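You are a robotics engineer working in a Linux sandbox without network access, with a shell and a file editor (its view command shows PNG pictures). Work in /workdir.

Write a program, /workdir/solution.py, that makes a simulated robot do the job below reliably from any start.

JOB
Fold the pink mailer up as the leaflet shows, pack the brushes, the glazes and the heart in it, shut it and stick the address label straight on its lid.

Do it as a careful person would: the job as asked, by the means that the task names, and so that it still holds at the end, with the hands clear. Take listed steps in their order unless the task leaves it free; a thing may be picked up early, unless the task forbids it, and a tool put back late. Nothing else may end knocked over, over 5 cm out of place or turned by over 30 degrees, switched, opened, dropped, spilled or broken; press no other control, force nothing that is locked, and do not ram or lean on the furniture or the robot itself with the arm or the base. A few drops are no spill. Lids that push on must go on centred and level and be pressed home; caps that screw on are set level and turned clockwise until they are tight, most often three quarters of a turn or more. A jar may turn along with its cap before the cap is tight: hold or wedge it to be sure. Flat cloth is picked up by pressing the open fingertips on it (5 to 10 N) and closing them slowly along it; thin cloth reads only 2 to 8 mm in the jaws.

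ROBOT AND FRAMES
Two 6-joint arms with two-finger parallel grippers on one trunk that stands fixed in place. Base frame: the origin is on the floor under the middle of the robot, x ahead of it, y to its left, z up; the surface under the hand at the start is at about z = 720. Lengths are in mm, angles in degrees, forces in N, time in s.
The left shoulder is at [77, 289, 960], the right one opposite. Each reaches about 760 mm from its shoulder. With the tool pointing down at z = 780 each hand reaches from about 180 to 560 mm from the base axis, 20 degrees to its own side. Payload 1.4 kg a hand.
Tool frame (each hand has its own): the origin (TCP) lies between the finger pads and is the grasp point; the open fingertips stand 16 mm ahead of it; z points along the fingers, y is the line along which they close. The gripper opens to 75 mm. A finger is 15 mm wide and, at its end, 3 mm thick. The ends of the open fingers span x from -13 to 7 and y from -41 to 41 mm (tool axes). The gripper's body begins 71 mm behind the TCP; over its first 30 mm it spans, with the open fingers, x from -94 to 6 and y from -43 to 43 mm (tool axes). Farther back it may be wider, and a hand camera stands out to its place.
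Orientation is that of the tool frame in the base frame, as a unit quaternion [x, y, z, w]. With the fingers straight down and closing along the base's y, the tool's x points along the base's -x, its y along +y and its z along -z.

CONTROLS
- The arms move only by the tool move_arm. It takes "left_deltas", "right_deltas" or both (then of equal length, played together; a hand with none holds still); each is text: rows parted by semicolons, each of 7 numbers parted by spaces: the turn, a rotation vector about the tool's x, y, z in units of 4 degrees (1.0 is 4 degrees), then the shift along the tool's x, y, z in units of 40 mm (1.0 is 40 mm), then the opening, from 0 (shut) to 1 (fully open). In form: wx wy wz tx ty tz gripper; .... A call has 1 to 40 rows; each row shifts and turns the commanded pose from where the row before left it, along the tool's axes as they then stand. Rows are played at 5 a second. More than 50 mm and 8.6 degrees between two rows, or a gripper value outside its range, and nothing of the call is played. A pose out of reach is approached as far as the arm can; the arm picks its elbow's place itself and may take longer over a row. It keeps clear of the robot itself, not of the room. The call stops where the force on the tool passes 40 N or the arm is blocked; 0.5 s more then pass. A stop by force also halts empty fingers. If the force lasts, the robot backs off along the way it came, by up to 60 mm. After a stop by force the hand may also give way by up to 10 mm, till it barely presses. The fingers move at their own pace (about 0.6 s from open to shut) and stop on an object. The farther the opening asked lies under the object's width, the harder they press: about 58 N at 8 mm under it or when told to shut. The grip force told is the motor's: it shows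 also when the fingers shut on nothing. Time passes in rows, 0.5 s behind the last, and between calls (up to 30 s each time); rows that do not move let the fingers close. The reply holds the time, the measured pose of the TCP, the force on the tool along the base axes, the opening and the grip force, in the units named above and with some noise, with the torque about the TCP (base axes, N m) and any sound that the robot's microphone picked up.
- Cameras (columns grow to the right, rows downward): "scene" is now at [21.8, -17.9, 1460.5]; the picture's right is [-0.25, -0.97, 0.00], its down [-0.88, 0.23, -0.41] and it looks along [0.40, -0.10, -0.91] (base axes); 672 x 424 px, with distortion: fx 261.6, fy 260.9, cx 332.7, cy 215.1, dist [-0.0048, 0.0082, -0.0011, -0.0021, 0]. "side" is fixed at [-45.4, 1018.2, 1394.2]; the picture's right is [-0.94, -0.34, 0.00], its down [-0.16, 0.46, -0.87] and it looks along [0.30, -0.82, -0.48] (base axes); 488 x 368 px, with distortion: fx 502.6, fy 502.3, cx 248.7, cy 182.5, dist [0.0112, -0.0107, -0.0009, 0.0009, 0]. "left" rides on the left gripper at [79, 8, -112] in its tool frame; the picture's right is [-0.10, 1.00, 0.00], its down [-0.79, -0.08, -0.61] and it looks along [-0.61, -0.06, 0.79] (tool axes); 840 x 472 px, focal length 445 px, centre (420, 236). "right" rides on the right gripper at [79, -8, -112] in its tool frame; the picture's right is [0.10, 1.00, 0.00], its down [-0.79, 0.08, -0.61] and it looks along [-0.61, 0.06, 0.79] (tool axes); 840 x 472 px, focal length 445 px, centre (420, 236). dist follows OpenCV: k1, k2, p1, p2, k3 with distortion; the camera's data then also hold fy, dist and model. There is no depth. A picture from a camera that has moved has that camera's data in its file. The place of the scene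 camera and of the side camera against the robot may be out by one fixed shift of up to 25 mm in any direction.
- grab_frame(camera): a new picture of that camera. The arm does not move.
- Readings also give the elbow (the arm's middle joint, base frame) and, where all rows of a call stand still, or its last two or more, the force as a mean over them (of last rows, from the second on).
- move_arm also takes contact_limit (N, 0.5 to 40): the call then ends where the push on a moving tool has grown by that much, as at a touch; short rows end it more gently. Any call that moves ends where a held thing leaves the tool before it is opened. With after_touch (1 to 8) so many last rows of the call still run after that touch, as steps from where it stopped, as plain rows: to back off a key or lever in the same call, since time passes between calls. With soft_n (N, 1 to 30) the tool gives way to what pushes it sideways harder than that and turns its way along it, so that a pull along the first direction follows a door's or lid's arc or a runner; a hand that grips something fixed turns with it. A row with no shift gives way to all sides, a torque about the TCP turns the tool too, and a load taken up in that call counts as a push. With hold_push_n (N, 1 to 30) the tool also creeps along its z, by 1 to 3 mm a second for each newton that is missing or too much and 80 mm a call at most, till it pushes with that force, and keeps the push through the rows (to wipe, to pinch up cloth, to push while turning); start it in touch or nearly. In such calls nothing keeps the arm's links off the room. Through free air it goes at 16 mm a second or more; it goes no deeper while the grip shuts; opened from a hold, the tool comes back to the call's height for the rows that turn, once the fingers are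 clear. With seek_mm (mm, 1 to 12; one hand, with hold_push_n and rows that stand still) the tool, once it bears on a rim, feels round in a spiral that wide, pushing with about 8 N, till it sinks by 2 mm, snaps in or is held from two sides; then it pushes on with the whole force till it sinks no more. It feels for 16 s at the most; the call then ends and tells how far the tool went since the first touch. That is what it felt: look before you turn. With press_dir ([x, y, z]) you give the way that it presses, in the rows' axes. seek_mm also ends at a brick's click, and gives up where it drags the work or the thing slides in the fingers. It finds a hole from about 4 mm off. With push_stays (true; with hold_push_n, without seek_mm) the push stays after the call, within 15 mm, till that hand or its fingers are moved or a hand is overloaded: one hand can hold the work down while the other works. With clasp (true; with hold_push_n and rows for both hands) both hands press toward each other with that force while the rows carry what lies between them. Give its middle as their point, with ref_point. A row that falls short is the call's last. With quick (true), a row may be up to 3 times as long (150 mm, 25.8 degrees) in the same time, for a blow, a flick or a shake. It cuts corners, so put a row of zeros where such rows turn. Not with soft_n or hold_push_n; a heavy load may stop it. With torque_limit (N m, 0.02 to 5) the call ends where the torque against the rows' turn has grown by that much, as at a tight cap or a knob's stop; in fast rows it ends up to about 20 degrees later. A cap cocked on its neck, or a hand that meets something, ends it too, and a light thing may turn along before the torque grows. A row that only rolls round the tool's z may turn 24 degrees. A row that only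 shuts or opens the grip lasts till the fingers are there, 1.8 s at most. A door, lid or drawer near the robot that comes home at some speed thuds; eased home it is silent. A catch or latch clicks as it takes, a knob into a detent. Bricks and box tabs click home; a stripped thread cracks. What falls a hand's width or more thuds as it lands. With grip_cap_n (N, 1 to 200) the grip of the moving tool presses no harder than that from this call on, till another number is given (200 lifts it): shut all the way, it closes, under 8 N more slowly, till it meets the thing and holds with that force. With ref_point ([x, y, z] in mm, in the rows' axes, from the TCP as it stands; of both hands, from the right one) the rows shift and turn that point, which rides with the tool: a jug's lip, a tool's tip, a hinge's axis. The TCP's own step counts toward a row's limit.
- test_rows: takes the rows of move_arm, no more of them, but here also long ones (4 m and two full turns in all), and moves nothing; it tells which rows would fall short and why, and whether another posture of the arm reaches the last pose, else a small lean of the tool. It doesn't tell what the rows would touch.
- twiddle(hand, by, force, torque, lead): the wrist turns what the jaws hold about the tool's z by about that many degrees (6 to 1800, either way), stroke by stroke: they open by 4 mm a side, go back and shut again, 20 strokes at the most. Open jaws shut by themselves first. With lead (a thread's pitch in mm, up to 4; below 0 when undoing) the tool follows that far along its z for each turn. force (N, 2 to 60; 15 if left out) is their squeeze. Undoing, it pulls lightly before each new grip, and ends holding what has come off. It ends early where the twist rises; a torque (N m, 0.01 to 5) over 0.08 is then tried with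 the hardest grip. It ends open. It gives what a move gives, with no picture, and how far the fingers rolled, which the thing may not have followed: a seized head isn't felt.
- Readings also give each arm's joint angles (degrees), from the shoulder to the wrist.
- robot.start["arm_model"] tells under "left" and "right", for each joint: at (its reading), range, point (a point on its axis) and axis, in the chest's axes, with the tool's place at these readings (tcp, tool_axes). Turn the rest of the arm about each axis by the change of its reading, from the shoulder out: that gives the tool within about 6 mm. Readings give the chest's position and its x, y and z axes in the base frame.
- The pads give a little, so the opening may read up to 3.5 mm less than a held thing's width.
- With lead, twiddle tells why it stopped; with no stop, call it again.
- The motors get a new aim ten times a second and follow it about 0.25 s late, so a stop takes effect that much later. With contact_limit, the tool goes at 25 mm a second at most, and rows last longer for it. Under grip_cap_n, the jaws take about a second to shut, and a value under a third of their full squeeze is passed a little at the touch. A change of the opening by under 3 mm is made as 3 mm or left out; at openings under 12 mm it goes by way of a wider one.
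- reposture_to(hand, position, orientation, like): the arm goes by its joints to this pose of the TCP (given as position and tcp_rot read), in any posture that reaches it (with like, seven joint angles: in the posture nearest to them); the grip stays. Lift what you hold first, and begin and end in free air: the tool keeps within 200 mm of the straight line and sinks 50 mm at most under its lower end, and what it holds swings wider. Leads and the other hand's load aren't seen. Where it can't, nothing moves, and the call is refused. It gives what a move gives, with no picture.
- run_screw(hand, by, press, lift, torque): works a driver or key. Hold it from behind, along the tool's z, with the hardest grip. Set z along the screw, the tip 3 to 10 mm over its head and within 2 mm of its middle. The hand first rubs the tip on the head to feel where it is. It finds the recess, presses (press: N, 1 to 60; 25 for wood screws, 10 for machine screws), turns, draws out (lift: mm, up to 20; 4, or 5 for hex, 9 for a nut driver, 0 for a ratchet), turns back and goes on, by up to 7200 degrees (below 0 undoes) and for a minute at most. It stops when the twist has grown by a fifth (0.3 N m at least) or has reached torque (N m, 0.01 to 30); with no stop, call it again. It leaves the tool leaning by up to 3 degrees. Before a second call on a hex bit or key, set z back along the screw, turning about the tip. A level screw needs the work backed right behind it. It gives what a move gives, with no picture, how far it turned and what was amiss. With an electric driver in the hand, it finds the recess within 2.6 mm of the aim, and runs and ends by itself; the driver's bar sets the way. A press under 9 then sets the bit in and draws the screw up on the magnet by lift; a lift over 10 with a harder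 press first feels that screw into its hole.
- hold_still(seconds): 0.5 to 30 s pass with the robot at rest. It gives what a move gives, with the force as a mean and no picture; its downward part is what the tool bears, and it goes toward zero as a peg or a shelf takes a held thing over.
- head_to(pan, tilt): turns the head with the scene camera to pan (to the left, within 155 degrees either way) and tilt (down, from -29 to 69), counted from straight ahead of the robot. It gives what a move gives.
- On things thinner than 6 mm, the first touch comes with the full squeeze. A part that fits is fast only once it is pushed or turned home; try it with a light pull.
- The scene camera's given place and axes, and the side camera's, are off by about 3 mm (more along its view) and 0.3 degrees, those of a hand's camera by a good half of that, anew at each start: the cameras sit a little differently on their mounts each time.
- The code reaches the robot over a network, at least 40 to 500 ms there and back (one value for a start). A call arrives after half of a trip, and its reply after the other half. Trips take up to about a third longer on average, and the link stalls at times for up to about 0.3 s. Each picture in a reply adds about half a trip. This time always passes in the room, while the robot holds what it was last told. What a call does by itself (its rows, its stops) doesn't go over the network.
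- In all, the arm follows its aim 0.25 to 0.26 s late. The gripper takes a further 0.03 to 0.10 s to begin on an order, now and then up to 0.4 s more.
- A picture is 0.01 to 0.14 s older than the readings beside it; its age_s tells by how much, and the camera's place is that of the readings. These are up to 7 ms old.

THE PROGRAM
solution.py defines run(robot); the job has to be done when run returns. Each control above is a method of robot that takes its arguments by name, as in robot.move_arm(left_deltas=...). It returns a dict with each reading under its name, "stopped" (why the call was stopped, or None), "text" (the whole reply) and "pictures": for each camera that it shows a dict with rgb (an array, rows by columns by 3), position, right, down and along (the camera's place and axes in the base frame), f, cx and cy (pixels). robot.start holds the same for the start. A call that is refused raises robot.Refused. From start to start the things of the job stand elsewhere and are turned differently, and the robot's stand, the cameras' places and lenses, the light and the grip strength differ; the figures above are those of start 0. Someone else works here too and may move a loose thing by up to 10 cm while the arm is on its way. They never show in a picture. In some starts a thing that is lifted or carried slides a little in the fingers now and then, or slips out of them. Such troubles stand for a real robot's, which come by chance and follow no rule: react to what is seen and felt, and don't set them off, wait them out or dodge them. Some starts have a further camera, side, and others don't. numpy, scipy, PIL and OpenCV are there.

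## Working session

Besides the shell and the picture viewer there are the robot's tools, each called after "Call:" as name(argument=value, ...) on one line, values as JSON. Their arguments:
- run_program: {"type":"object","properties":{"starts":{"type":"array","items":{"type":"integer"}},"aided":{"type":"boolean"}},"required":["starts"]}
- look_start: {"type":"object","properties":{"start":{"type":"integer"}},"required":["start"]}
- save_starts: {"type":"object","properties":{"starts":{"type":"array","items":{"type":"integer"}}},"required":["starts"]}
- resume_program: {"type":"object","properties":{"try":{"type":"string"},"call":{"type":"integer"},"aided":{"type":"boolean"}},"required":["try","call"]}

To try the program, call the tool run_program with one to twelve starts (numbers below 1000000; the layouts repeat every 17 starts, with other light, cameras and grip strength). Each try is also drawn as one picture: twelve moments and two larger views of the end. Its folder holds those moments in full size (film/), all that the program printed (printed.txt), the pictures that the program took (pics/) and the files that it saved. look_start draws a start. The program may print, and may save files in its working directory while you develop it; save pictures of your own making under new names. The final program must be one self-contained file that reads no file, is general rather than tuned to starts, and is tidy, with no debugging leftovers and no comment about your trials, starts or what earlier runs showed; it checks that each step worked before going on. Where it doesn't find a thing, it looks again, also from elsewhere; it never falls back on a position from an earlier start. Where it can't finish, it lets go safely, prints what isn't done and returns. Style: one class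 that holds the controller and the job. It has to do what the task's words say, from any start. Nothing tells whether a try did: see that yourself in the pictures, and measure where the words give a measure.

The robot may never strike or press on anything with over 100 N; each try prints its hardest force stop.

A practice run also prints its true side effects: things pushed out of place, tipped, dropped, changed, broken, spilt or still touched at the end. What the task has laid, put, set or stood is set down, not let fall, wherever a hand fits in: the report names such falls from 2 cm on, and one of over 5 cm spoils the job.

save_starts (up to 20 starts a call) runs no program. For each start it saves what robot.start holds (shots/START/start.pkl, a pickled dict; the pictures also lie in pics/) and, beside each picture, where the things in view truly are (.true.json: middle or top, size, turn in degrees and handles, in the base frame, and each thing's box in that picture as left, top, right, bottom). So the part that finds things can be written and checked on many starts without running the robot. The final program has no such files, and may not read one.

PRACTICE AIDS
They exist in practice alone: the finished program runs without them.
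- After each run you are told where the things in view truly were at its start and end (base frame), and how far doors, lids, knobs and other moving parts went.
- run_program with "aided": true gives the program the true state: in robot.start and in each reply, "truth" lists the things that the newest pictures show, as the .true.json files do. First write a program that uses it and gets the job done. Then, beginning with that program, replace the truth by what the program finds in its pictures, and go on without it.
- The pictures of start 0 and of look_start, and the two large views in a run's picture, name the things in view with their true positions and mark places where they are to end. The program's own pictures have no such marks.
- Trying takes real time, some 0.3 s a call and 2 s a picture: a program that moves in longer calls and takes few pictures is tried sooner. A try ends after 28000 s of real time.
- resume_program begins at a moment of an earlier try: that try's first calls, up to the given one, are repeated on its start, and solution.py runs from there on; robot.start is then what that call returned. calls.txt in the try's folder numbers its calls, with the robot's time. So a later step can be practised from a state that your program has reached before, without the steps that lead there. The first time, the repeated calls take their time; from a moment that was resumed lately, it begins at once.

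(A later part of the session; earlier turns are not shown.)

```bash
cd /workdir/dev; cat c0_head.py c1_arm.py
```

```text
"""Fold a roll-end mailer, pack it, shut it and label it, with two soft arms and their cameras."""
from types import SimpleNamespace

import cv2
import numpy as np
from scipy.ndimage import map_coordinates
from scipy.spatial.distance import cdist
from scipy.spatial.transform import Rotation

HANDS = ('left', 'right')
SIDE = {'left': -1, 'right': 1}     # sign of the mailer's X on each hand's side
TABLE = 720.0                       # height of the table top
CARD = 2.5                          # thickness of the card
TIP = 16.0                          # the fingertips stand this far ahead of the TCP
DOWN = np.diag([-1.0, 1.0, -1.0])   # tool pointing down, camera toward the robot
STIFFNESS = np.array([80, 80, 80, 10, 10, 10.0])            # of the joints, N m a radian
FRICTION = np.array([0.2, 0.6, 0.48, 0.25, 0.2, 0.22])      # degrees by which the joints trail
# A finger from its tip backward: z, the x of its sloping back, its thickness. Its front is at x = 7.
FINGER = ((16, -4, 2), (8, -11, 3.5), (0, -18, 5), (-9, -27, 7), (-19, -38, 11), (-30, -50, 15),
          (-38, -72, 18), (-46, -95, 21), (-58, -95, 22))


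class Failed(Exception):
    """A step of the job could not be done."""


# ---------------------------------------------------------------- geometry

def unit(v):
    v = np.asarray(v, float)
    return v / np.linalg.norm(v)


def turn(vector):
    """Rotation matrix of a rotation vector in degrees."""
    return cv2.Rodrigues(np.radians(np.asarray(vector, float)))[0]


def rx(a):
    return turn([a, 0, 0])


def ry(a):
    return turn([0, a, 0])


def rz(a):
    return turn([0, 0, a])


def rotvec(R):
    return np.degrees(Rotation.from_matrix(R).as_rotvec())


def pose(p=(0, 0, 0), R=np.eye(3)):
    T = np.eye(4)
    T[:3, :3], T[:3, 3] = R, p
    return T


def inverse(T):
    return pose(-T[:3, :3].T @ T[:3, 3], T[:3, :3].T)


def about(point, R):
    """The motion that turns by R about a point."""
    return pose(point - R @ point, R)


def apply(T, points):
    return np.asarray(points, float) @ T[:3, :3].T + T[:3, 3]


def nudge(v):
    return pose(v[:3], turn(v[3:6]))


def difference(A, B):
    """Shift and turn that lead from pose B to pose A, along the outer axes."""
    return np.r_[A[:3, 3] - B[:3, 3], rotvec(A[:3, :3] @ B[:3, :3].T)]


def blend(A, B, share):
    d = difference(B, A) * share
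    return pose(A[:3, 3] + d[:3], turn(d[3:]) @ A[:3, :3])


def between(A, B, step, swing):
    """Poses after A up to B, at most `step` mm and `swing` degrees apart."""
    d = difference(B, A)
    n = int(max(1, np.ceil(np.linalg.norm(d[:3]) / step), np.ceil(np.linalg.norm(d[3:]) / swing)))
    return [blend(A, B, i / n) for i in range(1, n + 1)]


def wrap(angle, period=360.0):
    return (angle + period / 2) % period - period / 2


def project(cam, T, points):
    """Pixels and depths of points, seen by a camera at pose T."""
    c = (points - T[:3, 3]) @ T[:3, :3]
    depth = np.maximum(c[..., 2], 1.0)
    x, y = c[..., 0] / depth, c[..., 1] / depth
    if cam.dist is not None:
        k1, k2, p1, p2, k3 = cam.dist
        r2 = np.minimum(x * x + y * y, 4.0)
        k = 1 + r2 * (k1 + r2 * (k2 + r2 * k3))
        x, y = (x * k + 2 * p1 * x * y + p2 * (r2 + 2 * x * x),
                y * k + 2 * p2 * x * y + p1 * (r2 + 2 * y * y))
    return np.stack([cam.fx * x + cam.cx, cam.fy * y + cam.cy], -1), c[..., 2]


def sample(image, uv, outside=np.nan):
    return map_coordinates(image, [uv[..., 1], uv[..., 0]], order=1, cval=outside)


def prism(T, outline, low, high):
    """A convex, anticlockwise outline drawn out along the z of a frame."""
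    corners = np.array(outline, float)
    edges = np.roll(corners, -1, 0) - corners
    normals = edges[:, ::-1] * [1, -1] / np.linalg.norm(edges, axis=1)[:, None]
    return SimpleNamespace(T=T, normals=normals, limits=(normals * corners).sum(1), low=low, high=high)


def block(T, length, width, low, high):
    return prism(T, np.array([(1, -1), (1, 1), (-1, 1), (-1, -1)]) * [length / 2, width / 2], low, high)


def distance(solid, points):
    p = (points - solid.T[:3, 3]) @ solid.T[:3, :3]
    across = (p[..., :2] @ solid.normals.T - solid.limits).max(-1)
    up = np.maximum(solid.low - p[..., 2], p[..., 2] - solid.high)
    return np.where((across > 0) & (up > 0), np.hypot(across, up), np.maximum(across, up))


PLATE = block(pose([-40, 0, 0]), 400, 1000, 805, 898)       # the slab that the arms stand on


def tilted(forward, leftward, twist):
    """The tool pointing down, twisted about the vertical, its fingers then swung forward and to the left."""
    return turn([leftward, -forward, 0]) @ rz(twist) @ DOWN


def hand_shape(opening):
    """Balls (x, y, z, radius) that cover the hand, in the tool's frame."""
    balls = [(x, s * (opening / 2 + y), z, 0)
             for z, back, thick in FINGER for x in np.linspace(back, 7, 2 + int(-back / 24))
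             for s in (-1, 1) for y in (0, thick)]
    balls += [(x, y, -62, 6) for x in (-89, -45, 0) for y in (-44, 44)]
    balls += [(x, y, -84, 15) for x in (-79, -44, -9) for y in (-28, 0, 28)]
    balls += [(-44, 0, -118, 34), (-44, 0, -142, 34), (10, 0, -122, 16), (45, 0, -125, 18), (76, 0, -122, 26)]
    return np.array(balls, float)


SHUT_TIP = np.array([(x, s * np.interp(-z, -np.array(FINGER)[:, 0], np.array(FINGER)[:, 2]), z)
                     for z in np.arange(TIP, -46, -2) for s in (-1, 1)
                     for x in (7, np.interp(-z, -np.array(FINGER)[:, 0], np.array(FINGER)[:, 1]))])


# ---------------------------------------------------------------- the mailer
# Its frame: origin on the table under the middle of the floor, X to the right, Y toward the lid.

def make_panels():
    """Each panel: parent, a point on its crease, the crease's direction, outline in the flat blank."""
    def whole(half):
        return half + [(-x, y) for x, y in half[::-1]]

    panels = {
        'floor': (None, (0, 0), (1, 0), whole([(98.2, -59), (98.2, 59)])),
        'front': ('floor', (0, -59), (-1, 0),
                  whole([(4, -111.5), (9, -115.5), (11, -121.9), (95, -121.9), (95, -59)])),
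        'back': ('floor', (0, 59), (1, 0), whole([(95, 59), (95, 122)])),
        'lid': ('back', (0, 122), (1, 0), whole([(87.7, 122), (87.7, 236.5)])),
        'flap': ('lid', (0, 236.5), (1, 0),
                 whole([(82.7, 236.5), (82.7, 273), (80, 283), (72, 291.3), (61, 294.2)])),
    }
    ear = [(95, 62), (146, 62), (150, 66), (150, 104), (124, 118.3), (95, 120)]
    for hand, s in SIDE.items():
        for name, parent, x, outline in (
                ('front ear', 'front', 95, [(x, -y) for x, y in ear[::-1]]),
                ('back ear', 'back', 95, ear),
                ('outer', 'floor', 98.2, [(98.2, -60.5), (161.2, -60.5), (161.2, 60.5), (98.2, 60.5)]),
                ('top', hand + ' outer', 161.2,
                 [(161.2, -56.7), (168.2, -56.4), (168.2, 56.4), (161.2, 56.7)]),
                ('inner', hand + ' top', 168.2,
                 [(168.2, -56.4), (229.3, -53.5), (229.3, 53.5), (168.2, 56.4)]),
                ('wing', 'lid', 87.7, [(87.7, 124), (97, 126.3), (105, 130), (115, 138), (128.3, 152.7),
                                       (141.1, 174.5), (141.1, 212), (87.7, 230.5)])):
            panels[f'{hand} {name}'] = (parent, (s * x, 0), (0, -s), [(s * u, v) for u, v in outline][::s])
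    return panels


def rim_points(outline, spacing=4.0):
    """Points along an anticlockwise outline, with their outward normals."""
    points, normals = [], []
    corners = np.array(outline, float)
    for a, b in zip(corners, np.roll(corners, -1, 0)):
        length = np.linalg.norm(b - a)
        d = (b - a) / length
        for t in np.linspace(2, length - 2, int(length / spacing)):
            points.append([*(a + d * t), CARD / 2])
            normals.append([d[1], -d[0], 0])
    return np.array(points), np.array(normals)


PANELS = make_panels()
CREASES = [name for name in PANELS if name != 'floor']
HULLS = {name: prism(None, cv2.convexHull(np.float32(panel[3]))[:, 0], 0, CARD) for name, panel in PANELS.items()}
RIMS = {name: rim_points(panel[3]) for name, panel in PANELS.items()}


def crease_frame(name):
    """A frame on a panel's crease in the flat blank: x along the crease, y across the panel."""
    _, point, axis, _ = PANELS[name]
    return pose([*point, CARD / 2], rz(np.degrees(np.arctan2(axis[1], axis[0]))))


def panel_poses(angles):
    """For each panel the motion that takes it from the flat blank to its place at these crease angles."""
    poses = {'floor': np.eye(4)}
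    for name in CREASES:
        parent, point, axis, _ = PANELS[name]
        R = turn(np.array([*axis, 0]) * angles.get(name, 0.0))
        poses[name] = poses[parent] @ about(np.array([*point, CARD / 2]), R)
    return poses


# ---------------------------------------------------------------- what is estimated
# One Gaussian estimate holds the mailer's place and creases and the errors of the cameras and arms.

BOX = slice(0, 3)
FOLDS = slice(3, 3 + len(CREASES))
ERRORS = {'scene': slice(FOLDS.stop, FOLDS.stop + 6),
          'left': slice(FOLDS.stop + 6, FOLDS.stop + 26),
          'right': slice(FOLDS.stop + 26, FOLDS.stop + 46)}
STATES = ERRORS['right'].stop
SCENE_SPREAD = [12, 12, 15, 0.3, 0.3, 0.3]
# An arm's errors: six joint offsets, shift and tilt of its base, the camera's mount, sag of the wrist.
ARM_SPREAD = [0.7, 0.8, 0.6, 3, 2.5, 3, 9, 4, 2, 0.5, 0.6, 1.5, 1.5, 2.5, 0.2, 0.2, 0.2, 0.02, 0.2, 0.4]
SHOT_SPREAD = [0.4, 0.4, 0.4, 0.08, 0.08, 0.08]     # what differs from one picture to the next



class Packer:
    """The controller of the two arms, and the job."""

    def __init__(self, robot):
        self.robot = robot
        self.random = np.random.default_rng(0)
        self.things = {}
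        self.arms = {hand: self.read_model(robot.start, hand) for hand in HANDS}
        self.take(robot.start)
        self.x = np.zeros(STATES)
        spread = np.zeros(STATES)
        spread[ERRORS['scene']] = SCENE_SPREAD
        for hand in HANDS:
            spread[ERRORS[hand]] = ARM_SPREAD
        self.P = np.diag(np.maximum(spread, 0.01) ** 2)
        for hand, arm in self.arms.items():
            arm.grip = min(1.0, arm.opening / 75)
            self.resync(hand)

    # ------------------------------------------------------------ kinematics

    @staticmethod
    def read_model(start, hand):
        """The arm's measures, from its joints as they stand when all of them read zero."""
        model, used = start['arm_model'][hand], [0, 1, 3, 4, 5, 6]
        T, p = pose(start['chest position']), []
        for i in used:
            p.append(apply(T, model['point'][i]))
            T = T @ about(np.array(model['point'][i]), turn(unit(model['axis'][i]) * -model['at'][i]))
        tcp, fore = apply(T, model['tcp']), p[3] - p[2]
        return SimpleNamespace(
            limits=np.array(model['range'])[used], base=np.r_[p[0][:2], p[1][2]],
            links=np.array([p[1][0] - p[0][0], p[2][2] - p[1][2], np.linalg.norm(fore), p[5][2] - p[3][2]]),
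            bend=np.arctan2(-fore[0], fore[2]), wrist=np.array([p[5][0] - tcp[0], 0, -abs(tcp[1] - p[4][1])]),
            q=None, way=np.zeros(6), cargo=np.zeros((0, 4)))

    def take(self, reply):
        """Keeps the readings of a reply."""
        self.reply = reply
        for hand, arm in self.arms.items():
            q = np.array(reply[hand + '_joint angles'])[[0, 1, 3, 4, 5, 6]]
            if arm.q is not None:
                arm.way = np.where(np.abs(q - arm.q) > 0.25, np.sign(q - arm.q), arm.way)
            arm.q = q
            arm.read = pose(reply[hand + '_position'], Rotation.from_quat(reply[hand + '_tcp_rot']).as_matrix())
            arm.opening = reply[hand + '_opening']
            arm.force = np.array(reply[hand + '_contact_force'])

    def chain(self, hand, q):
        """The tool's pose and the joints' places and axes, for one or many sets of joint angles."""
        arm, s = self.arms[hand], SIDE[hand]
        a = np.moveaxis(np.radians(q), -1, 0)[..., None]
        up, sin, cos = np.array([0, 0, 1.0]), np.sin(a), np.cos(a)
        out, side = cos[0] * [1, 0, 0] + sin[0] * [0, s, 0], cos[0] * [0, s, 0] - sin[0] * [1, 0, 0]
        points = [arm.base + 0 * out, arm.base + arm.links[0] * out]
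        for length, pitch in zip(arm.links[1:], (a[1], a[1] + a[2] - arm.bend, a[1] + a[2] + a[3])):
            link, across = np.sin(pitch) * out + np.cos(pitch) * up, np.cos(pitch) * out - np.sin(pitch) * up
            points.append(points[-1] + length * link)
        z = sin[4] * link + cos[4] * side
        x = cos[5] * across - sin[5] * (cos[4] * link - sin[4] * side)
        T = np.zeros(z.shape[:-1] + (4, 4))
        T[..., :3, :3] = np.stack([x, np.cross(z, x), z], -1)
        T[..., :3, 3], T[..., 3, 3] = points[-1] - T[..., :3, :3] @ arm.wrist, 1
        return T, np.stack(points + points[-1:], -2), s * np.stack([up + 0 * z, side, side, side, across, z], -2)

    def solve(self, hand, T):
        """Joint angles for one or many poses, and how many degrees are left to the nearest limit."""
        arm, mirror = self.arms[hand], np.array([1, SIDE[hand], 1])
        w = (T[..., :3, 3] + T[..., :3, :3] @ arm.wrist - arm.base) * mirror
        q1 = np.arctan2(w[..., 1], w[..., 0])
        (xo, xs, xu), (zo, zs, zu) = [
            (v[..., 0] * np.cos(q1) + v[..., 1] * np.sin(q1), v[..., 1] * np.cos(q1) - v[..., 0] * np.sin(q1), v[..., 2])
            for v in (T[..., :3, 0] * mirror, T[..., :3, 2] * mirror)]
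        q5, pitch = np.arccos(np.clip(zs, -1, 1)), np.arctan2(zo, zu) % (2 * np.pi)
        sin, cos = np.sin(pitch), np.cos(pitch)
        q6 = np.arctan2(xs * np.sin(q5) - (xo * sin + xu * cos) * zs, xo * cos - xu * sin)
        offset, upper, fore, last = arm.links
        r, h = np.hypot(w[..., 0], w[..., 1]) - offset - last * sin, w[..., 2] - last * cos
        span = (r * r + h * h - upper ** 2 - fore ** 2) / (2 * upper * fore)
        elbow = np.arccos(np.clip(span, -1, 1))
        q2 = np.arctan2(r, h) - np.arctan2(fore * np.sin(elbow), upper + fore * np.cos(elbow))
        q = np.degrees(np.stack([q1, q2, elbow + arm.bend, pitch - q2 - elbow - arm.bend, q5, q6], -1))
        margin = np.minimum(q - arm.limits[:, 0], arm.limits[:, 1] - q).min(-1)
        return q, np.minimum(margin, (0.97 - span) * 100)

    def load(self, hand, q):
        """Roughly the torques of the arm's own weight about its joints, in N m."""
        T, p, axes = self.chain(hand, q)
        torque = np.zeros(6)
        for centre, mass, last in (((p[1] + p[2]) / 2, 1.4, 2), ((p[2] + p[3]) / 2, 1.0, 3),
                                   (p[4] - 40 * SIDE[hand] * axes[4], 0.8, 4), (apply(T, [-44, 0, -100]), 0.7, 6)):
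            moment = np.cross(centre - p[:last], [0, 0, -0.00981 * mass])
            torque[:last] += (moment * axes[:last]).sum(1)
        return torque - [0, 10, 5, 0.5, 0, 0]

    def flaws(self, hand, errors, load, way=0.0):
        """How the arm's base truly stands, and what the joints truly have beyond their readings."""
        sag = load * [0, 0.035 + errors[17], 0, 0.7 + errors[18], 0.4 + errors[19], 0]
        play = way * np.array([0.11, 0.03, 0, 0.01, 0.05, 0.04])
        tilt = turn([errors[9] - 0.35 * SIDE[hand], errors[10] - 1.0, 0])
        return pose(errors[6:9]) @ about(self.arms[hand].base - [0, 0, 41], tilt), errors[:6] + sag - play

    def offset(self, hand, q, errors=None, way=0.0, load=None):
        """The motion that leads from where the tool is read to where it truly is."""
        base, more = self.flaws(hand, self.x[ERRORS[hand]] if errors is None else errors,
                                self.load(hand, q) if load is None else load, way)
        true, read = self.chain(hand, np.array([q + more, q]))[0]
        return base @ true @ inverse(read)

    def tool(self, hand):
        """The best estimate of where the tool truly is."""
        arm = self.arms[hand]
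        return self.offset(hand, arm.q, way=arm.way) @ arm.read

    def joints_for(self, hand, goal):
        """Joint readings at which the tool truly is at the goal, and the margin to the limits."""
        errors = self.x[ERRORS[hand]]
        q, margin = self.solve(hand, inverse(self.flaws(hand, errors, np.zeros(6))[0]) @ goal)
        q = q - self.flaws(hand, errors, self.load(hand, q - errors[:6]))[1]
        return q, self.solve(hand, self.chain(hand, q)[0])[1] if margin > -3 else margin
```

```bash
cd /workdir/dev; cat c2_see.py c3_move.py
```

```text
    # ------------------------------------------------------------ pictures

    def shot(self, name):
        """A new picture, with its camera's data and the measures of colour that are used."""
        return self.develop(name, self.robot.grab_frame(camera=name)['pictures'][name])

    def develop(self, name, picture):
        R = Rotation.from_matrix(np.array([picture[k] for k in ('right', 'down', 'along')]).T).as_matrix()
        rgb = cv2.GaussianBlur(picture['rgb'].astype(np.float32), (0, 0), 0.8)
        light = rgb.mean(-1)
        cam = SimpleNamespace(
            name=name, told=pose(picture['position'], R), fx=picture['f'], fy=picture.get('fy', picture['f']),
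            cx=picture['cx'], cy=picture['cy'], dist=picture.get('dist'), raw=picture['rgb'], rgb=rgb,
            light=light, pink=(rgb[..., 0] + rgb[..., 2] - 2 * rgb[..., 1]) / (light + 8))
        if name in HANDS:
            arm = self.arms[name]
            cam.q, cam.way, cam.load = arm.q, arm.way, self.load(name, arm.q)
        cam.hidden = self.robot_mask(cam)
        return cam

    def camera(self, cam, x=None):
        """The true pose of a picture's camera."""
        e = (self.x if x is None else x)[ERRORS[cam.name]]
        if cam.name == 'scene':
            return pose(cam.told[:3, 3] + e[:3], turn(e[3:]) @ cam.told[:3, :3])
        return self.offset(cam.name, cam.q, e, cam.way, cam.load) @ cam.told @ nudge(e[11:17])

    def robot_mask(self, cam):
        """Where the robot may hide things in a picture."""
        T, mask = self.camera(cam), np.zeros(cam.light.shape, np.uint8)
        for hand, arm in self.arms.items():
            if hand != cam.name:
                p = self.chain(hand, arm.q)[1]
                for a, b in ((p[0], p[2]), (p[2], p[3]), (p[3], p[4])):
                    for centre in np.linspace(a, b, 12):
                        uv, depth = project(cam, T, centre)
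                        if depth > 60 and np.abs(uv).max() < 3000:
                            cv2.circle(mask, (int(uv[0]), int(uv[1])), int(cam.fx * 62 / depth), 1, -1)
        return mask.astype(np.float32)

    # ------------------------------------------------------------ following the mailer

    def box(self, x=None):
        x = self.x if x is None else x
        return pose([x[0], x[1], TABLE], rz(x[2]))

    def angles(self, x=None):
        return dict(zip(CREASES, (self.x if x is None else x)[FOLDS]))

    def assume(self, index, value, spread):
        """Replaces one entry of the estimate."""
        self.x[index] = value
        self.P[index, :] = self.P[:, index] = 0
        self.P[index, index] = spread ** 2

    def expect(self, angles, spread):
        for name, angle in angles.items():
            self.assume(FOLDS.start + CREASES.index(name), angle, spread)

    def loosen(self, shift, swing):
        """Allows for the mailer having slid."""
        self.P[BOX, BOX] += np.diag([shift, shift, swing]) ** 2.0

    def silhouette(self, cam, T, poses):
        """The mailer as a camera at T, in the mailer's frame, would see it."""
        mask = np.zeros(cam.light.shape, np.uint8)
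        for name, panel in PANELS.items():
            for z in (0.0, CARD):
                uv, depth = project(cam, T, apply(poses[name], [(*p, z) for p in panel[3]]))
                if depth.min() > 10:
                    cv2.fillPoly(mask, [np.round(uv * 8).astype(np.int32)], 1, shift=3)
        return mask.astype(np.float32)

    def outline(self, cam, T, poses):
        """Points of the mailer's outline in a picture: panel, place in the blank, pixel and normal."""
        mask, found = self.silhouette(cam, T, poses), []
        for k, name in enumerate(PANELS):
            points, normals = RIMS[name]
            eye = apply(inverse(poses[name]), T[:3, 3])
            points = points + [0, 0, CARD / 2 * np.sign(eye[2] - CARD / 2)]
            uv, depth = project(cam, T, apply(poses[name], points))
            along = project(cam, T, apply(poses[name], points + np.cross(normals, [0, 0, 1])))[0] - uv
            out = project(cam, T, apply(poses[name], points + normals))[0] - uv
            n = np.c_[along[:, 1], -along[:, 0]] / (np.linalg.norm(along, axis=1)[:, None] + 1e-9)
            n *= np.sign((n * out).sum(1))[:, None]
            gap = (2 + 3.5 * cam.fx / np.maximum(depth, 30))[:, None]
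            keep = ((depth > 30) & (sample(mask, uv + n * gap, 1) < 0.1) & (sample(mask, uv + n * 2 * gap, 1) < 0.1)
                    & (sample(mask, uv - n * 3, 0) > 0.9) & (sample(cam.hidden, uv, 1) < 0.1))
            found.append((np.full(keep.sum(), k), points[keep], uv[keep], n[keep]))
        return [np.concatenate(part) for part in zip(*found)]

    @staticmethod
    def pink_edges(cam, uv, n, reach):
        """Along each normal the nearest step from pink to something that is neither pink nor the robot."""
        widest = np.ceil(reach.max())
        t = np.arange(-widest - 3, widest + 3.1, 0.5)
        line = uv[:, None] + n[:, None] * t[None, :, None]
        pink, light = sample(cam.pink, line), sample(cam.light, line)
        inner, outer, t = pink[:, :-12], pink[:, 12:], t[6:-6]
        step = (pink * light)[:, 4:-8] - (pink * light)[:, 8:-4]
        good = ((inner > 0.15) & (inner - outer > 0.2) & (outer < 0.12) & (light[:, 12:] > 0.55 * light[:, :-12])
                & (np.abs(t) <= reach[:, None]))
        score = np.where(good, step * (1 - 0.4 * np.abs(t) / reach[:, None]), 0)
        best = np.nan_to_num(score).argmax(1)
        return score[np.arange(len(best)), best] > 4, uv + n * t[best][:, None]

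    def track(self, cams, rounds=9):
        """Fits the estimate to the mailer's outline in pictures. Returns how many points agree."""
        size = STATES + 6 * len(cams)
        start = np.r_[self.x, np.zeros(size - STATES)]
        prior = np.diag(np.r_[np.zeros(STATES), np.tile(SHOT_SPREAD, len(cams))] ** 2)
        prior[:STATES, :STATES] = self.P
        x, P, known, agree = start.copy(), prior, np.linalg.inv(prior), 0
        for turn_no in range(rounds):
            H, g, agree = known.copy(), known @ (start - x), 0
            for k, cam in enumerate(cams):
                own = slice(STATES + 6 * k, STATES + 6 * k + 6)
                panel, points, uv, n, J = self.outline_slopes(cam, x, own)
                if len(uv) == 0:
                    continue
                doubt = np.sqrt(np.einsum('ij,jk,ik->i', J, prior, J))
                reach = np.clip(2.5 * doubt * 0.62 ** turn_no, 3, 70)
                found, seen = self.pink_edges(cam, uv, n, reach)
                miss = ((seen - uv) * n).sum(1)
                weight = found / (1 + (miss / (0.35 * reach)) ** 2) / np.maximum(1.5, 0.3 * reach) ** 2
                H += J.T @ (J * weight[:, None])
                g += J.T @ (weight * miss)
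                agree += int((found & (np.abs(miss) < 1.5)).sum())
            P = np.linalg.inv(H)
            x += P @ g
        self.x, self.P = x[:STATES], P[:STATES, :STATES]
        return agree

    def outline_slopes(self, cam, x, own):
        """The outline at an estimate, and how far it moves along its normals with each entry."""
        def view(x):
            return inverse(self.box(x)) @ self.camera(cam, x) @ nudge(x[own])

        T, poses = view(x), panel_poses(self.angles(x))
        panel, points, uv, n = self.outline(cam, T, poses)
        frames = np.array(list(poses.values()))[panel]
        places = np.einsum('nij,nj->ni', frames[:, :3, :3], points) + frames[:, :3, 3]
        J = np.zeros((len(uv), len(x)))
        for i in np.r_[BOX, ERRORS[cam.name], own]:
            other = x.copy()
            other[i] += 0.01
            J[:, i] = ((project(cam, view(other), places)[0] - uv) * n).sum(1) / 0.01
        for k, name in enumerate(PANELS):
            while PANELS[name][0] and (panel == k).any():
                parent, point, axis, _ = PANELS[name]
                axis, arm = poses[parent][:3, :3] @ [*axis, 0], places[panel == k] - apply(poses[parent], [*point, 1])
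                moved = project(cam, T, places[panel == k] + np.radians(0.1) * np.cross(axis, arm))[0]
                J[panel == k, FOLDS.start + CREASES.index(name)] = ((moved - uv[panel == k]) * n[panel == k]).sum(1) * 10
                name = parent
        return panel, points, uv, n, J

    def top_view(self, cam, image, frame, half, scale, height=0.0):
        """A picture redrawn as seen from above, on a plane of a frame; `scale` is mm a pixel."""
        X, Y = np.meshgrid(np.arange(-half[0], half[0] + 0.1, scale), np.arange(-half[1], half[1] + 0.1, scale))
        uv, depth = project(cam, self.camera(cam), apply(frame, np.stack([X, Y, np.full_like(X, height)], -1)))
        uv[depth < 20] = -99
        uv = np.clip(uv, -99, 9999).astype(np.float32)
        return cv2.remap(image, uv[..., 0], uv[..., 1], cv2.INTER_LINEAR)

    def search_blank(self, cam):
        """The place and turn of the flat blank, sought over the whole table."""
        frame, half, scale = pose([400, 0, TABLE]), (620, 780), 5.0
        vote = np.where(cam.pink > 0.17, 1.0, np.where(cam.light > 75, -1.0, 0.0)) * (1 - cam.hidden)
        view = self.top_view(cam, vote.astype(np.float32), frame, half, scale)
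        best = (-1.0, None)
        for yaw in range(0, 360, 3):
            shape = np.zeros((129, 129), np.uint8)
            for panel in PANELS.values():
                corners = np.array(panel[3]) @ rz(yaw)[:2, :2].T / scale + 64
                cv2.fillPoly(shape, [np.round(corners * 8).astype(np.int32)], 1, shift=3)
            shape = 2.0 * shape - cv2.dilate(shape, np.ones((9, 9)))
            _, score, _, (u, v) = cv2.minMaxLoc(cv2.matchTemplate(view, shape.astype(np.float32), cv2.TM_CCORR))
            if score / np.abs(shape).sum() > best[0]:
                best = (score / np.abs(shape).sum(),
                        [400 - half[0] + (u + 64) * scale, -half[1] + (v + 64) * scale, wrap(yaw)])
        return best


    # ------------------------------------------------------------ motion

    def resync(self, hand):
        """Takes the place where the arm stands as its aim."""
        arm = self.arms[hand]
        arm.command, arm.goal, arm.aim = arm.read, self.tool(hand), arm.q.copy()
        arm.trim, arm.drag, arm.push, arm.bearing = np.zeros(6), np.zeros(6), np.zeros(3), np.array([1.5, 0, TIP])

    def command_for(self, hand, q, push):
        """The pose to command so that the joints come to q and the fingertips push with a force."""
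        arm = self.arms[hand]
        arm.drag = np.clip(arm.drag + (q - arm.aim) * 4, -1, 1)
        arm.aim, arm.push = q, push
        T, points, axes = self.chain(hand, q)
        torque = (np.cross(apply(T, arm.bearing) - points, push) * axes).sum(1) / 1000
        return self.chain(hand, q + arm.trim + arm.drag * FRICTION + np.degrees(torque / STIFFNESS))[0]

    def drive(self, aims, grips=None, pushes=None, **options):
        """Leads the arms through lists of joint angles; all begin and end together."""
        count = max(len(qs) for qs in aims.values())
        commands = {}
        for hand, qs in aims.items():
            arm = self.arms[hand]
            qs = np.array([arm.aim, *qs])
            qs = np.array([np.interp(np.linspace(0, 1, count + 1), np.linspace(0, 1, len(qs)), q) for q in qs.T]).T
            push = np.linspace(arm.push, (pushes or {}).get(hand, arm.push), count + 1)
            commands[hand] = [self.command_for(hand, q, force) for q, force in zip(qs[1:], push[1:])]
            arm.grip = (grips or {}).get(hand, arm.grip)
        rows = {hand: [] for hand in aims}
        for k in range(count):
            parts = max(len(between(self.arms[hand].command, commands[hand][k], 45, 8)) for hand in aims)
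            for hand in aims:
                arm = self.arms[hand]
                for part in range(parts, 0, -1):
                    command = blend(arm.command, commands[hand][k], 1 / part)
                    D, arm.command = inverse(arm.command) @ command, command
                    rows[hand].append(' '.join(f'{v:.5f}' for v in (*rotvec(D[:3, :3]) / 4, *D[:3, 3] / 40, arm.grip)))
        for k in range(0, len(next(iter(rows.values()))), 40):
            self.send({hand: r[k:k + 40] for hand, r in rows.items()}, **options)

    def send(self, rows, **options):
        self.take(self.robot.move_arm(**{hand + '_deltas': '; '.join(r) for hand, r in rows.items()}, **options))
        if self.reply['stopped'] or 'out of reach' in self.reply['text']:
            for hand in rows:
                self.resync(hand)
            raise Failed('an arm was stopped: ' + str(self.reply['stopped'] or 'out of reach'))

    def play(self, paths, grips=None, pushes=None, step=15.0, swing=4.0, **options):
        """Leads hands straight from pose to pose."""
        aims = {}
        for hand, path in paths.items():
            goals = [self.arms[hand].goal]
            for T in path:
                goals += between(goals[-1], T, step, swing)
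            aims[hand], margins = zip(*[self.joints_for(hand, T) for T in goals[1:]])
            if min(margins) < -0.5:
                raise Failed(f'the {hand} arm cannot reach {goals[-1][:3, 3].round()}')
        for hand, path in paths.items():
            self.arms[hand].goal = path[-1]
        self.drive(aims, grips, pushes, **options)

    def move(self, hand, *path, opening=None, push=None, **options):
        self.play({hand: path or [self.arms[hand].goal]}, None if opening is None else {hand: opening / 75},
                  None if push is None else {hand: np.array(push, float)}, **options)

    def miss(self, hand):
        """How far the fingertips are from their goal, in the mailer's axes."""
        return self.box()[:3, :3].T @ (apply(self.tool(hand), [0, 0, TIP]) - apply(self.arms[hand].goal, [0, 0, TIP]))

    def settle(self, *hands, within=1.0, tries=3):
        """Takes out what friction, sag and light loads leave between the hands and their goals."""
        for _ in range(tries):
            aims = {}
            for hand in hands:
                arm = self.arms[hand]
                if np.linalg.norm(self.miss(hand)) > within:
                    arm.aim = self.joints_for(hand, arm.goal)[0]
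                    short = arm.aim - arm.q
                    turned = (np.abs(short) > 0.12) & (short * arm.drag < 0)
                    arm.trim = np.clip(arm.trim + np.where(turned, 0, short), -2.5, 2.5)
                    arm.drag = np.where(turned, np.sign(short), arm.drag)
                    aims[hand] = [arm.aim]
            if not aims:
                return
            self.drive(aims)
```

```bash
cd /workdir/dev; cat c4_plan.py c5_fold.py
```

```text
    # ------------------------------------------------------------ planning

    def balls(self, hand, q, opening):
        """Centres and radii of balls that cover a hand and its forearm, and their z in the tool's frame."""
        T, p, axes = self.chain(hand, q)
        shape = np.vstack([hand_shape(opening), self.arms[hand].cargo])
        centres = shape[:, :3] @ np.swapaxes(T[..., :3, :3], -1, -2) + T[..., None, :3, 3]
        motor = p[..., 4, :] - 40 * SIDE[hand] * axes[..., 4, :]
        arm = [p[..., 4, :], motor, *np.linspace(p[..., 3, :], p[..., 2, :], 6)]
        return (np.concatenate([centres, np.stack(arm, -2)], -2), np.r_[shape[:, 3], 36, 34, 42, 38, 38, 40, 44, 50],
                np.r_[shape[:, 2], np.full(len(arm), -200)])

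    def true_joints(self, hand, T):
        """The joint angles that an arm without errors would need for true poses, and the margin left."""
        errors = self.x[ERRORS[hand]]
        base, more = self.flaws(hand, errors, np.array([0, -5, -1, -0.5, 0, 0]))
        q, margin = self.solve(hand, inverse(base) @ T)
        limits = self.arms[hand].limits + more[:, None]
        return q, np.minimum(margin + 3, np.minimum(q - limits[:, 0], limits[:, 1] - q).min(-1))

    def occupied(self, hand, poses, opening):
        """Balls (x, y, z, radius) that cover a hand at true poses."""
        centres, radii, _ = self.balls(hand, self.true_joints(hand, np.array(poses))[0], opening)
        centres = apply(self.flaws(hand, self.x[ERRORS[hand]], np.zeros(6))[0], centres)
        return np.concatenate([np.c_[c, radii] for c in centres])

    def clearance(self, hand, q, opening, folds=None, touch=False, ignore=(), avoid=None):
        """How freely a hand stands at these joint angles: 0 is in touch, 1 and more is ample room.

        With `touch` the fingertips may touch the mailer ('card') or the table too ('all').
        `avoid` holds the balls of the other arm.
        """
        centres, radii, z = self.balls(hand, q, opening)
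        centres = apply(self.flaws(hand, self.x[ERRORS[hand]], np.zeros(6))[0], centres)
        wanted = np.clip(2 + 0.11 * (TIP - z), 2 if touch else 5, 14)
        gap = centres[..., 2] - TABLE
        box = self.box()
        for name, T in panel_poses({**self.angles(), **(folds or {})}).items():
            if name not in ignore:
                HULLS[name].T = box @ T
                gap = np.minimum(gap, distance(HULLS[name], centres))
        if touch:
            gap[..., z > 5] = 99 if touch == 'all' else centres[..., z > 5, 2] - TABLE
        for name, solid in {**self.things, 'plate': PLATE}.items():
            if name not in ignore:
                gap = np.minimum(gap, distance(solid, centres))
        if avoid is None:
            other = HANDS[1 - HANDS.index(hand)]
            avoid = self.occupied(other, [self.arms[other].goal], self.arms[other].grip * 75)
        near = np.flatnonzero(((avoid[:, :3] + avoid[:, 3:] + 75 > centres.min((0, 1)))
                               & (avoid[:, :3] - avoid[:, 3:] - 75 < centres.max((0, 1)))).all(1))
        for part in np.array_split(near, 1 + len(near) // 100) if len(near) else ():
            apart = cdist(centres.reshape(-1, 3), avoid[part, :3]) - avoid[part, 3]
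            gap = np.minimum(gap, apart.min(1).reshape(gap.shape) - 12)
        return ((gap - radii) / wanted).min(-1)

    def choose(self, hand, plan, ranges, stages, avoid=None, start=None, least=0.15):
        """The values for which a plan's poses are in reach and have the most room.

        `plan` turns values into one pose for each stage. A range is (lowest, preferred, highest).
        A stage holds the arguments of `clearance`.
        """
        low, liked, high = np.array(ranges, float).T
        span = np.maximum(high - low, 1e-6)
        values = low + span * self.random.random((100 * len(low), len(low)))
        values[0] = liked if start is None else start
        kept = []
        for spread in np.geomspace(0.2, 0.015, 2 * len(low)):
            q, margin = self.true_joints(hand, np.array([plan(*v) for v in values]))
            jump = np.abs(np.diff(q, axis=1)).max((1, 2), initial=0)
            room = np.minimum(margin.min(1) / 8, (100 - jump) / 8)
            worth = np.argsort(-room)[:150]
            room[np.setdiff1d(np.arange(len(room)), worth)] = -99
            for k, stage in enumerate(stages):
                room[worth] = np.minimum(room[worth], self.clearance(hand, q[worth, k], avoid=avoid, **stage))
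            score = np.minimum(room, 1 + 0.03 * np.minimum(room, 3)) - 0.8 * (((values - liked) / span) ** 2).sum(1)
            kept = sorted(kept + list(zip(score, room, values.tolist())), reverse=True)[:5]
            values = np.array([v for _, _, v in kept]).repeat(12, 0)
            values = np.clip(values + spread * span * self.random.normal(size=values.shape), low, high)
        self.room = kept[0][1]
        if self.room < least:
            raise Failed(f'there is no room for the {hand} hand')
        return kept[0][2]

    def go(self, hand, T, opening=None):
        """Takes a hand to a true pose by a way that is clear."""
        arm = self.arms[hand]
        openings = {arm.grip * 75, arm.grip * 75 if opening is None else opening}
        ends = self.true_joints(hand, np.array([arm.goal, T]))[0]

        def steps(poses):
            qs, margins = self.true_joints(hand, np.array(poses))
            way = [qs[:1]]
            for a, b in zip(qs, qs[1:]):
                way.append(np.linspace(a, b, 2 + int(np.abs((b - a) * [1, 1, 1, 0.6, 0.5, 0.3]).max() / 1.5))[1:])
            return np.concatenate(way), margins[1:-1].min(initial=99)

        def room(qs):
            return np.min([self.clearance(hand, qs, o) for o in openings], 0)

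        def routes():
            yield []
            for lift in (40, 90, 160):
                up = pose([0, 0, lift])
                yield from ([up @ T], [up @ arm.goal], [up @ arm.goal, up @ T])
            back = pose([0, 0, -50])
            for via in ([], [self.rest_pose(hand)]):
                yield from (via + [T @ back], [arm.goal @ back] + via, [arm.goal @ back] + via + [T @ back])
            for _ in range(120):
                a, b = (nudge(np.r_[self.random.normal(0, 45, 3), self.random.normal(0, 8, 3)]) for _ in 'ab')
                up = pose([0, 0, self.random.uniform(0, 120)])
                yield [up @ arm.goal @ a, up @ T @ b]

        enough, best = min(0.9, room(ends).min() - 0.1), (-99, None)
        for via in routes():
            qs, margin = steps([arm.goal, *via, T])
            if margin > 4:
                best = max(best, (room(qs).min(), qs), key=lambda found: found[0])
                if best[0] >= enough:
                    break
        if best[0] < min(0.1, enough):
            raise Failed(f'there is no clear way for the {hand} hand')
        base = self.flaws(hand, self.x[ERRORS[hand]], np.zeros(6))[0]
        goals = base @ self.chain(hand, best[1][2:-1:2])[0]
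        arm.goal, arm.trim = T, arm.trim * 0.5
        self.drive({hand: [self.joints_for(hand, G)[0] for G in (*goals, T)]},
                   None if opening is None else {hand: opening / 75})

    @staticmethod
    def rest_pose(hand):
        return pose([300, -SIDE[hand] * 420, 950], DOWN)

    def rest(self, *hands):
        for hand in hands:
            self.go(hand, self.rest_pose(hand))

    def survey(self):
        """Finds the blank, and measures the errors of both arms against it."""
        self.play({hand: [self.rest_pose(hand)] for hand in HANDS}, step=40, swing=7)
        cam = self.shot('scene')
        score, place = self.search_blank(cam)
        for i, spread in enumerate((30, 30, 4)):
            self.assume(i, place[i], spread)
        self.track([cam])
        for hand in HANDS:
            centre = apply(self.box(), [0, 30, 0])
            heading = np.degrees(np.arctan2(*(centre - self.arms[hand].base)[1::-1]))
            for swing, lean, roll, back in ((0, 15, 0, 170), (-25, 35, 50, 180), (25, 35, -50, 180), (0, 5, 0, 130)):
                def plan(lean, back):
                    return [pose(centre, rz(heading + swing) @ tilted(lean, 0, 0) @ rz(roll)) @ pose([0, 0, -back])]

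                values = self.choose(hand, plan, [(0, lean, 65), (120, back, 300)], [dict(opening=75)])
                self.go(hand, plan(*values)[0], 75)
                self.track([self.shot(hand)])
            self.rest(hand)

    # ------------------------------------------------------------ folding

    def crease(self, name, folds=None):
        """The true frame of a crease, as it is fixed in the parent panel."""
        return self.box() @ panel_poses({**self.angles(), **(folds or {})})[PANELS[name][0]] @ crease_frame(name)

    def pinch_plan(self, name):
        """One fingertip stands by the crease and one behind the panel's edge; the hand rolls about the crease."""
        corners = apply(inverse(crease_frame(name)), [(*p, 0) for p in PANELS[name][3]])
        width = corners[:, 1].max()
        edge = corners[corners[:, 1] > width - 0.5, 0]
        ends = (edge.min() + 12, edge.max() - 12)
        if name == 'front':
            ends = (25, ends[1]) if self.x[1] < 0 else (ends[0], -25)

        def plan(along, lean, flip, roll):
            R = ry(lean) @ DOWN @ rz(180 * (flip > 0))
            lowest = min(apply(pose(R=R), [(7, 0, TIP), (-4, 0, TIP)]), key=lambda p: p[2])
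            down = rx(-np.degrees(3 / width)) @ R
            T = pose([along, width / 2 + 0.5, 0], down) @ pose(-R.T @ lowest)
            frame = self.crease(name)
            rolled = [frame @ pose(R=rx(a)) @ T for a in np.linspace(0, roll, 4)]
            return [pose([0, 0, 30]) @ rolled[0], *rolled, pose([0, 0, 40]) @ rolled[-1]]

        return plan, [(ends[0], np.mean(ends), ends[1]), (-40, 0, 40), (-1, 0, 1), (35, 52, 52)], width

    def pinch(self, hand, name, press=13, cap=10, swing=4):
        plan, ranges, width = self.pinch_plan(name)
        wide = min(75, width + 10)
        stages = [dict(opening=wide, touch='all', ignore=[name])] * 6
        values = self.choose(hand, plan, ranges, stages)
        self.note('pinch', name, values)
        self.go(hand, plan(*values)[0], wide)
        self.loosen(2, 0.7)
        self.track([self.shot(hand)])
        path = self.pinch_plan(name)[0](*values)
        self.move(hand, pose([0, 0, 5]) @ path[1], step=6)
        self.settle(hand)
        self.move(hand, path[1], step=3)
        self.move(hand, push=[0, 0, -press])
        self.say('down', hand)
        self.move(hand, opening=0, grip_cap_n=cap)
        self.say('shut', hand)
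        self.move(hand, *path[2:5], swing=swing)
        self.say('rolled', hand)
        self.move(hand, opening=wide, push=[0, 0, 0], grip_cap_n=200)
        self.move(hand, path[5], step=10)
        self.say('off', hand)

    def hold(self, hand, states, avoid, force=10):
        """Presses the floor down with open fingers, clear of the panels in these states and of the other hand."""
        opening = 40

        def plan(x, y, heading, lean):
            T = self.standing(rz(heading) @ tilted(lean, 0, 0), apply(self.box(), [x, y, CARD]))
            return [T @ pose([0, 0, -30])] + [T] * len(states)

        s = SIDE[hand]
        ranges = [np.sort([-20 * s, 50 * s, 70 * s]), (-35, 0, 35), (-150, 50 * s, 150), (-45, 10, 55)]
        stages = [dict(opening=opening)] + [dict(opening=opening, touch='all', folds=state) for state in states]
        values = self.choose(hand, plan, ranges, stages, avoid)
        self.note('hold', hand, values)
        above, T = plan(*values)[:2]
        self.go(hand, above, opening)
        self.move(hand, T, step=6)
        self.move(hand, push=[0, 0, -force])
        self.say('held', hand)

    @staticmethod
    def standing(R, point):
        """The pose in which the lowest corner of the fingertips is on a point."""
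        return pose(point - min(apply(pose(R=R), [(7, 0, TIP), (-4, 0, TIP)]), key=lambda p: p[2]), R)

    def let_go(self, hand):
        self.move(hand, push=[0, 0, 0])
        self.move(hand, self.arms[hand].goal @ pose([0, 0, -30]), step=10)
        self.rest(hand)

    def contact(self, name, state, stretch, depth=16, upper=False):
        """Where a panel can be pushed: under a stretch of its edge, with the fingertips up to `depth` from it."""
        frame = self.box() @ panel_poses({**self.angles(), **state})[name]
        R = frame[:3, :3] @ crease_frame(name)[:3, :3]
        return SimpleNamespace(name=name, state=state, depth=depth, out=R[:, 1], way=R[:, 2] * (-1 if upper else 1),
                               ends=apply(frame, [(*p, CARD * upper) for p in stretch]))

    @staticmethod
    def touching(contact, share, R):
        """The pose in which the shut fingers, turned by R, touch a panel at a contact."""
        p = (SHUT_TIP - [1.5, 0, TIP]) @ R.T
        out, high = p @ contact.out, p @ contact.way
        edge = [1 - share, share] @ contact.ends
        lag = 14 if contact.way[2] < 0.5 else np.clip(edge[2] - TABLE - 8, 3, 14)
        depth = out[high > lag].min(initial=contact.depth)
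        tip = edge - depth * contact.out - high[out <= depth + 1e-6].max(initial=0) * contact.way
        return pose(tip - R @ [1.5, 0, TIP] - np.clip(10 - depth, 0, 5) * contact.out, R), depth

    def push_plan(self, hand, contacts, liked, back=30, ignore=()):
        """The shut fingers push through these contacts and then give way again. `liked` are their first and last tilts."""
        def plan(share, twist, more, *tilts):
            poses = []
            for contact, part in zip(contacts, np.linspace(0, 1, len(contacts))):
                poses.append(self.touching(contact, share, tilted(*[1 - part, part] @ np.reshape(tilts, (2, 2)), twist + part * more))[0])
            near = pose(7 * contacts[0].out - contacts[0].way) @ poses[0]
            off = pose(-back * contacts[-1].way) @ poses[-1]
            return [near @ pose([0, 0, -35]), near, *poses, off, off @ pose([0, 0, -35])]

        ranges = [(0, 0.5, 1), (-150, 30 * SIDE[hand], 150), (-90, 0, 90)]
        ranges += [(-65, v, 65) for x, y in liked for v in self.box()[:2, :2] @ [x, y]]
        stages = [dict(opening=0, touch='card', folds=c.state, ignore=[c.name, *ignore])
                  for c in (*contacts[:1] * 2, *contacts, *contacts[-1:] * 2)]
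        return plan, ranges, stages
```

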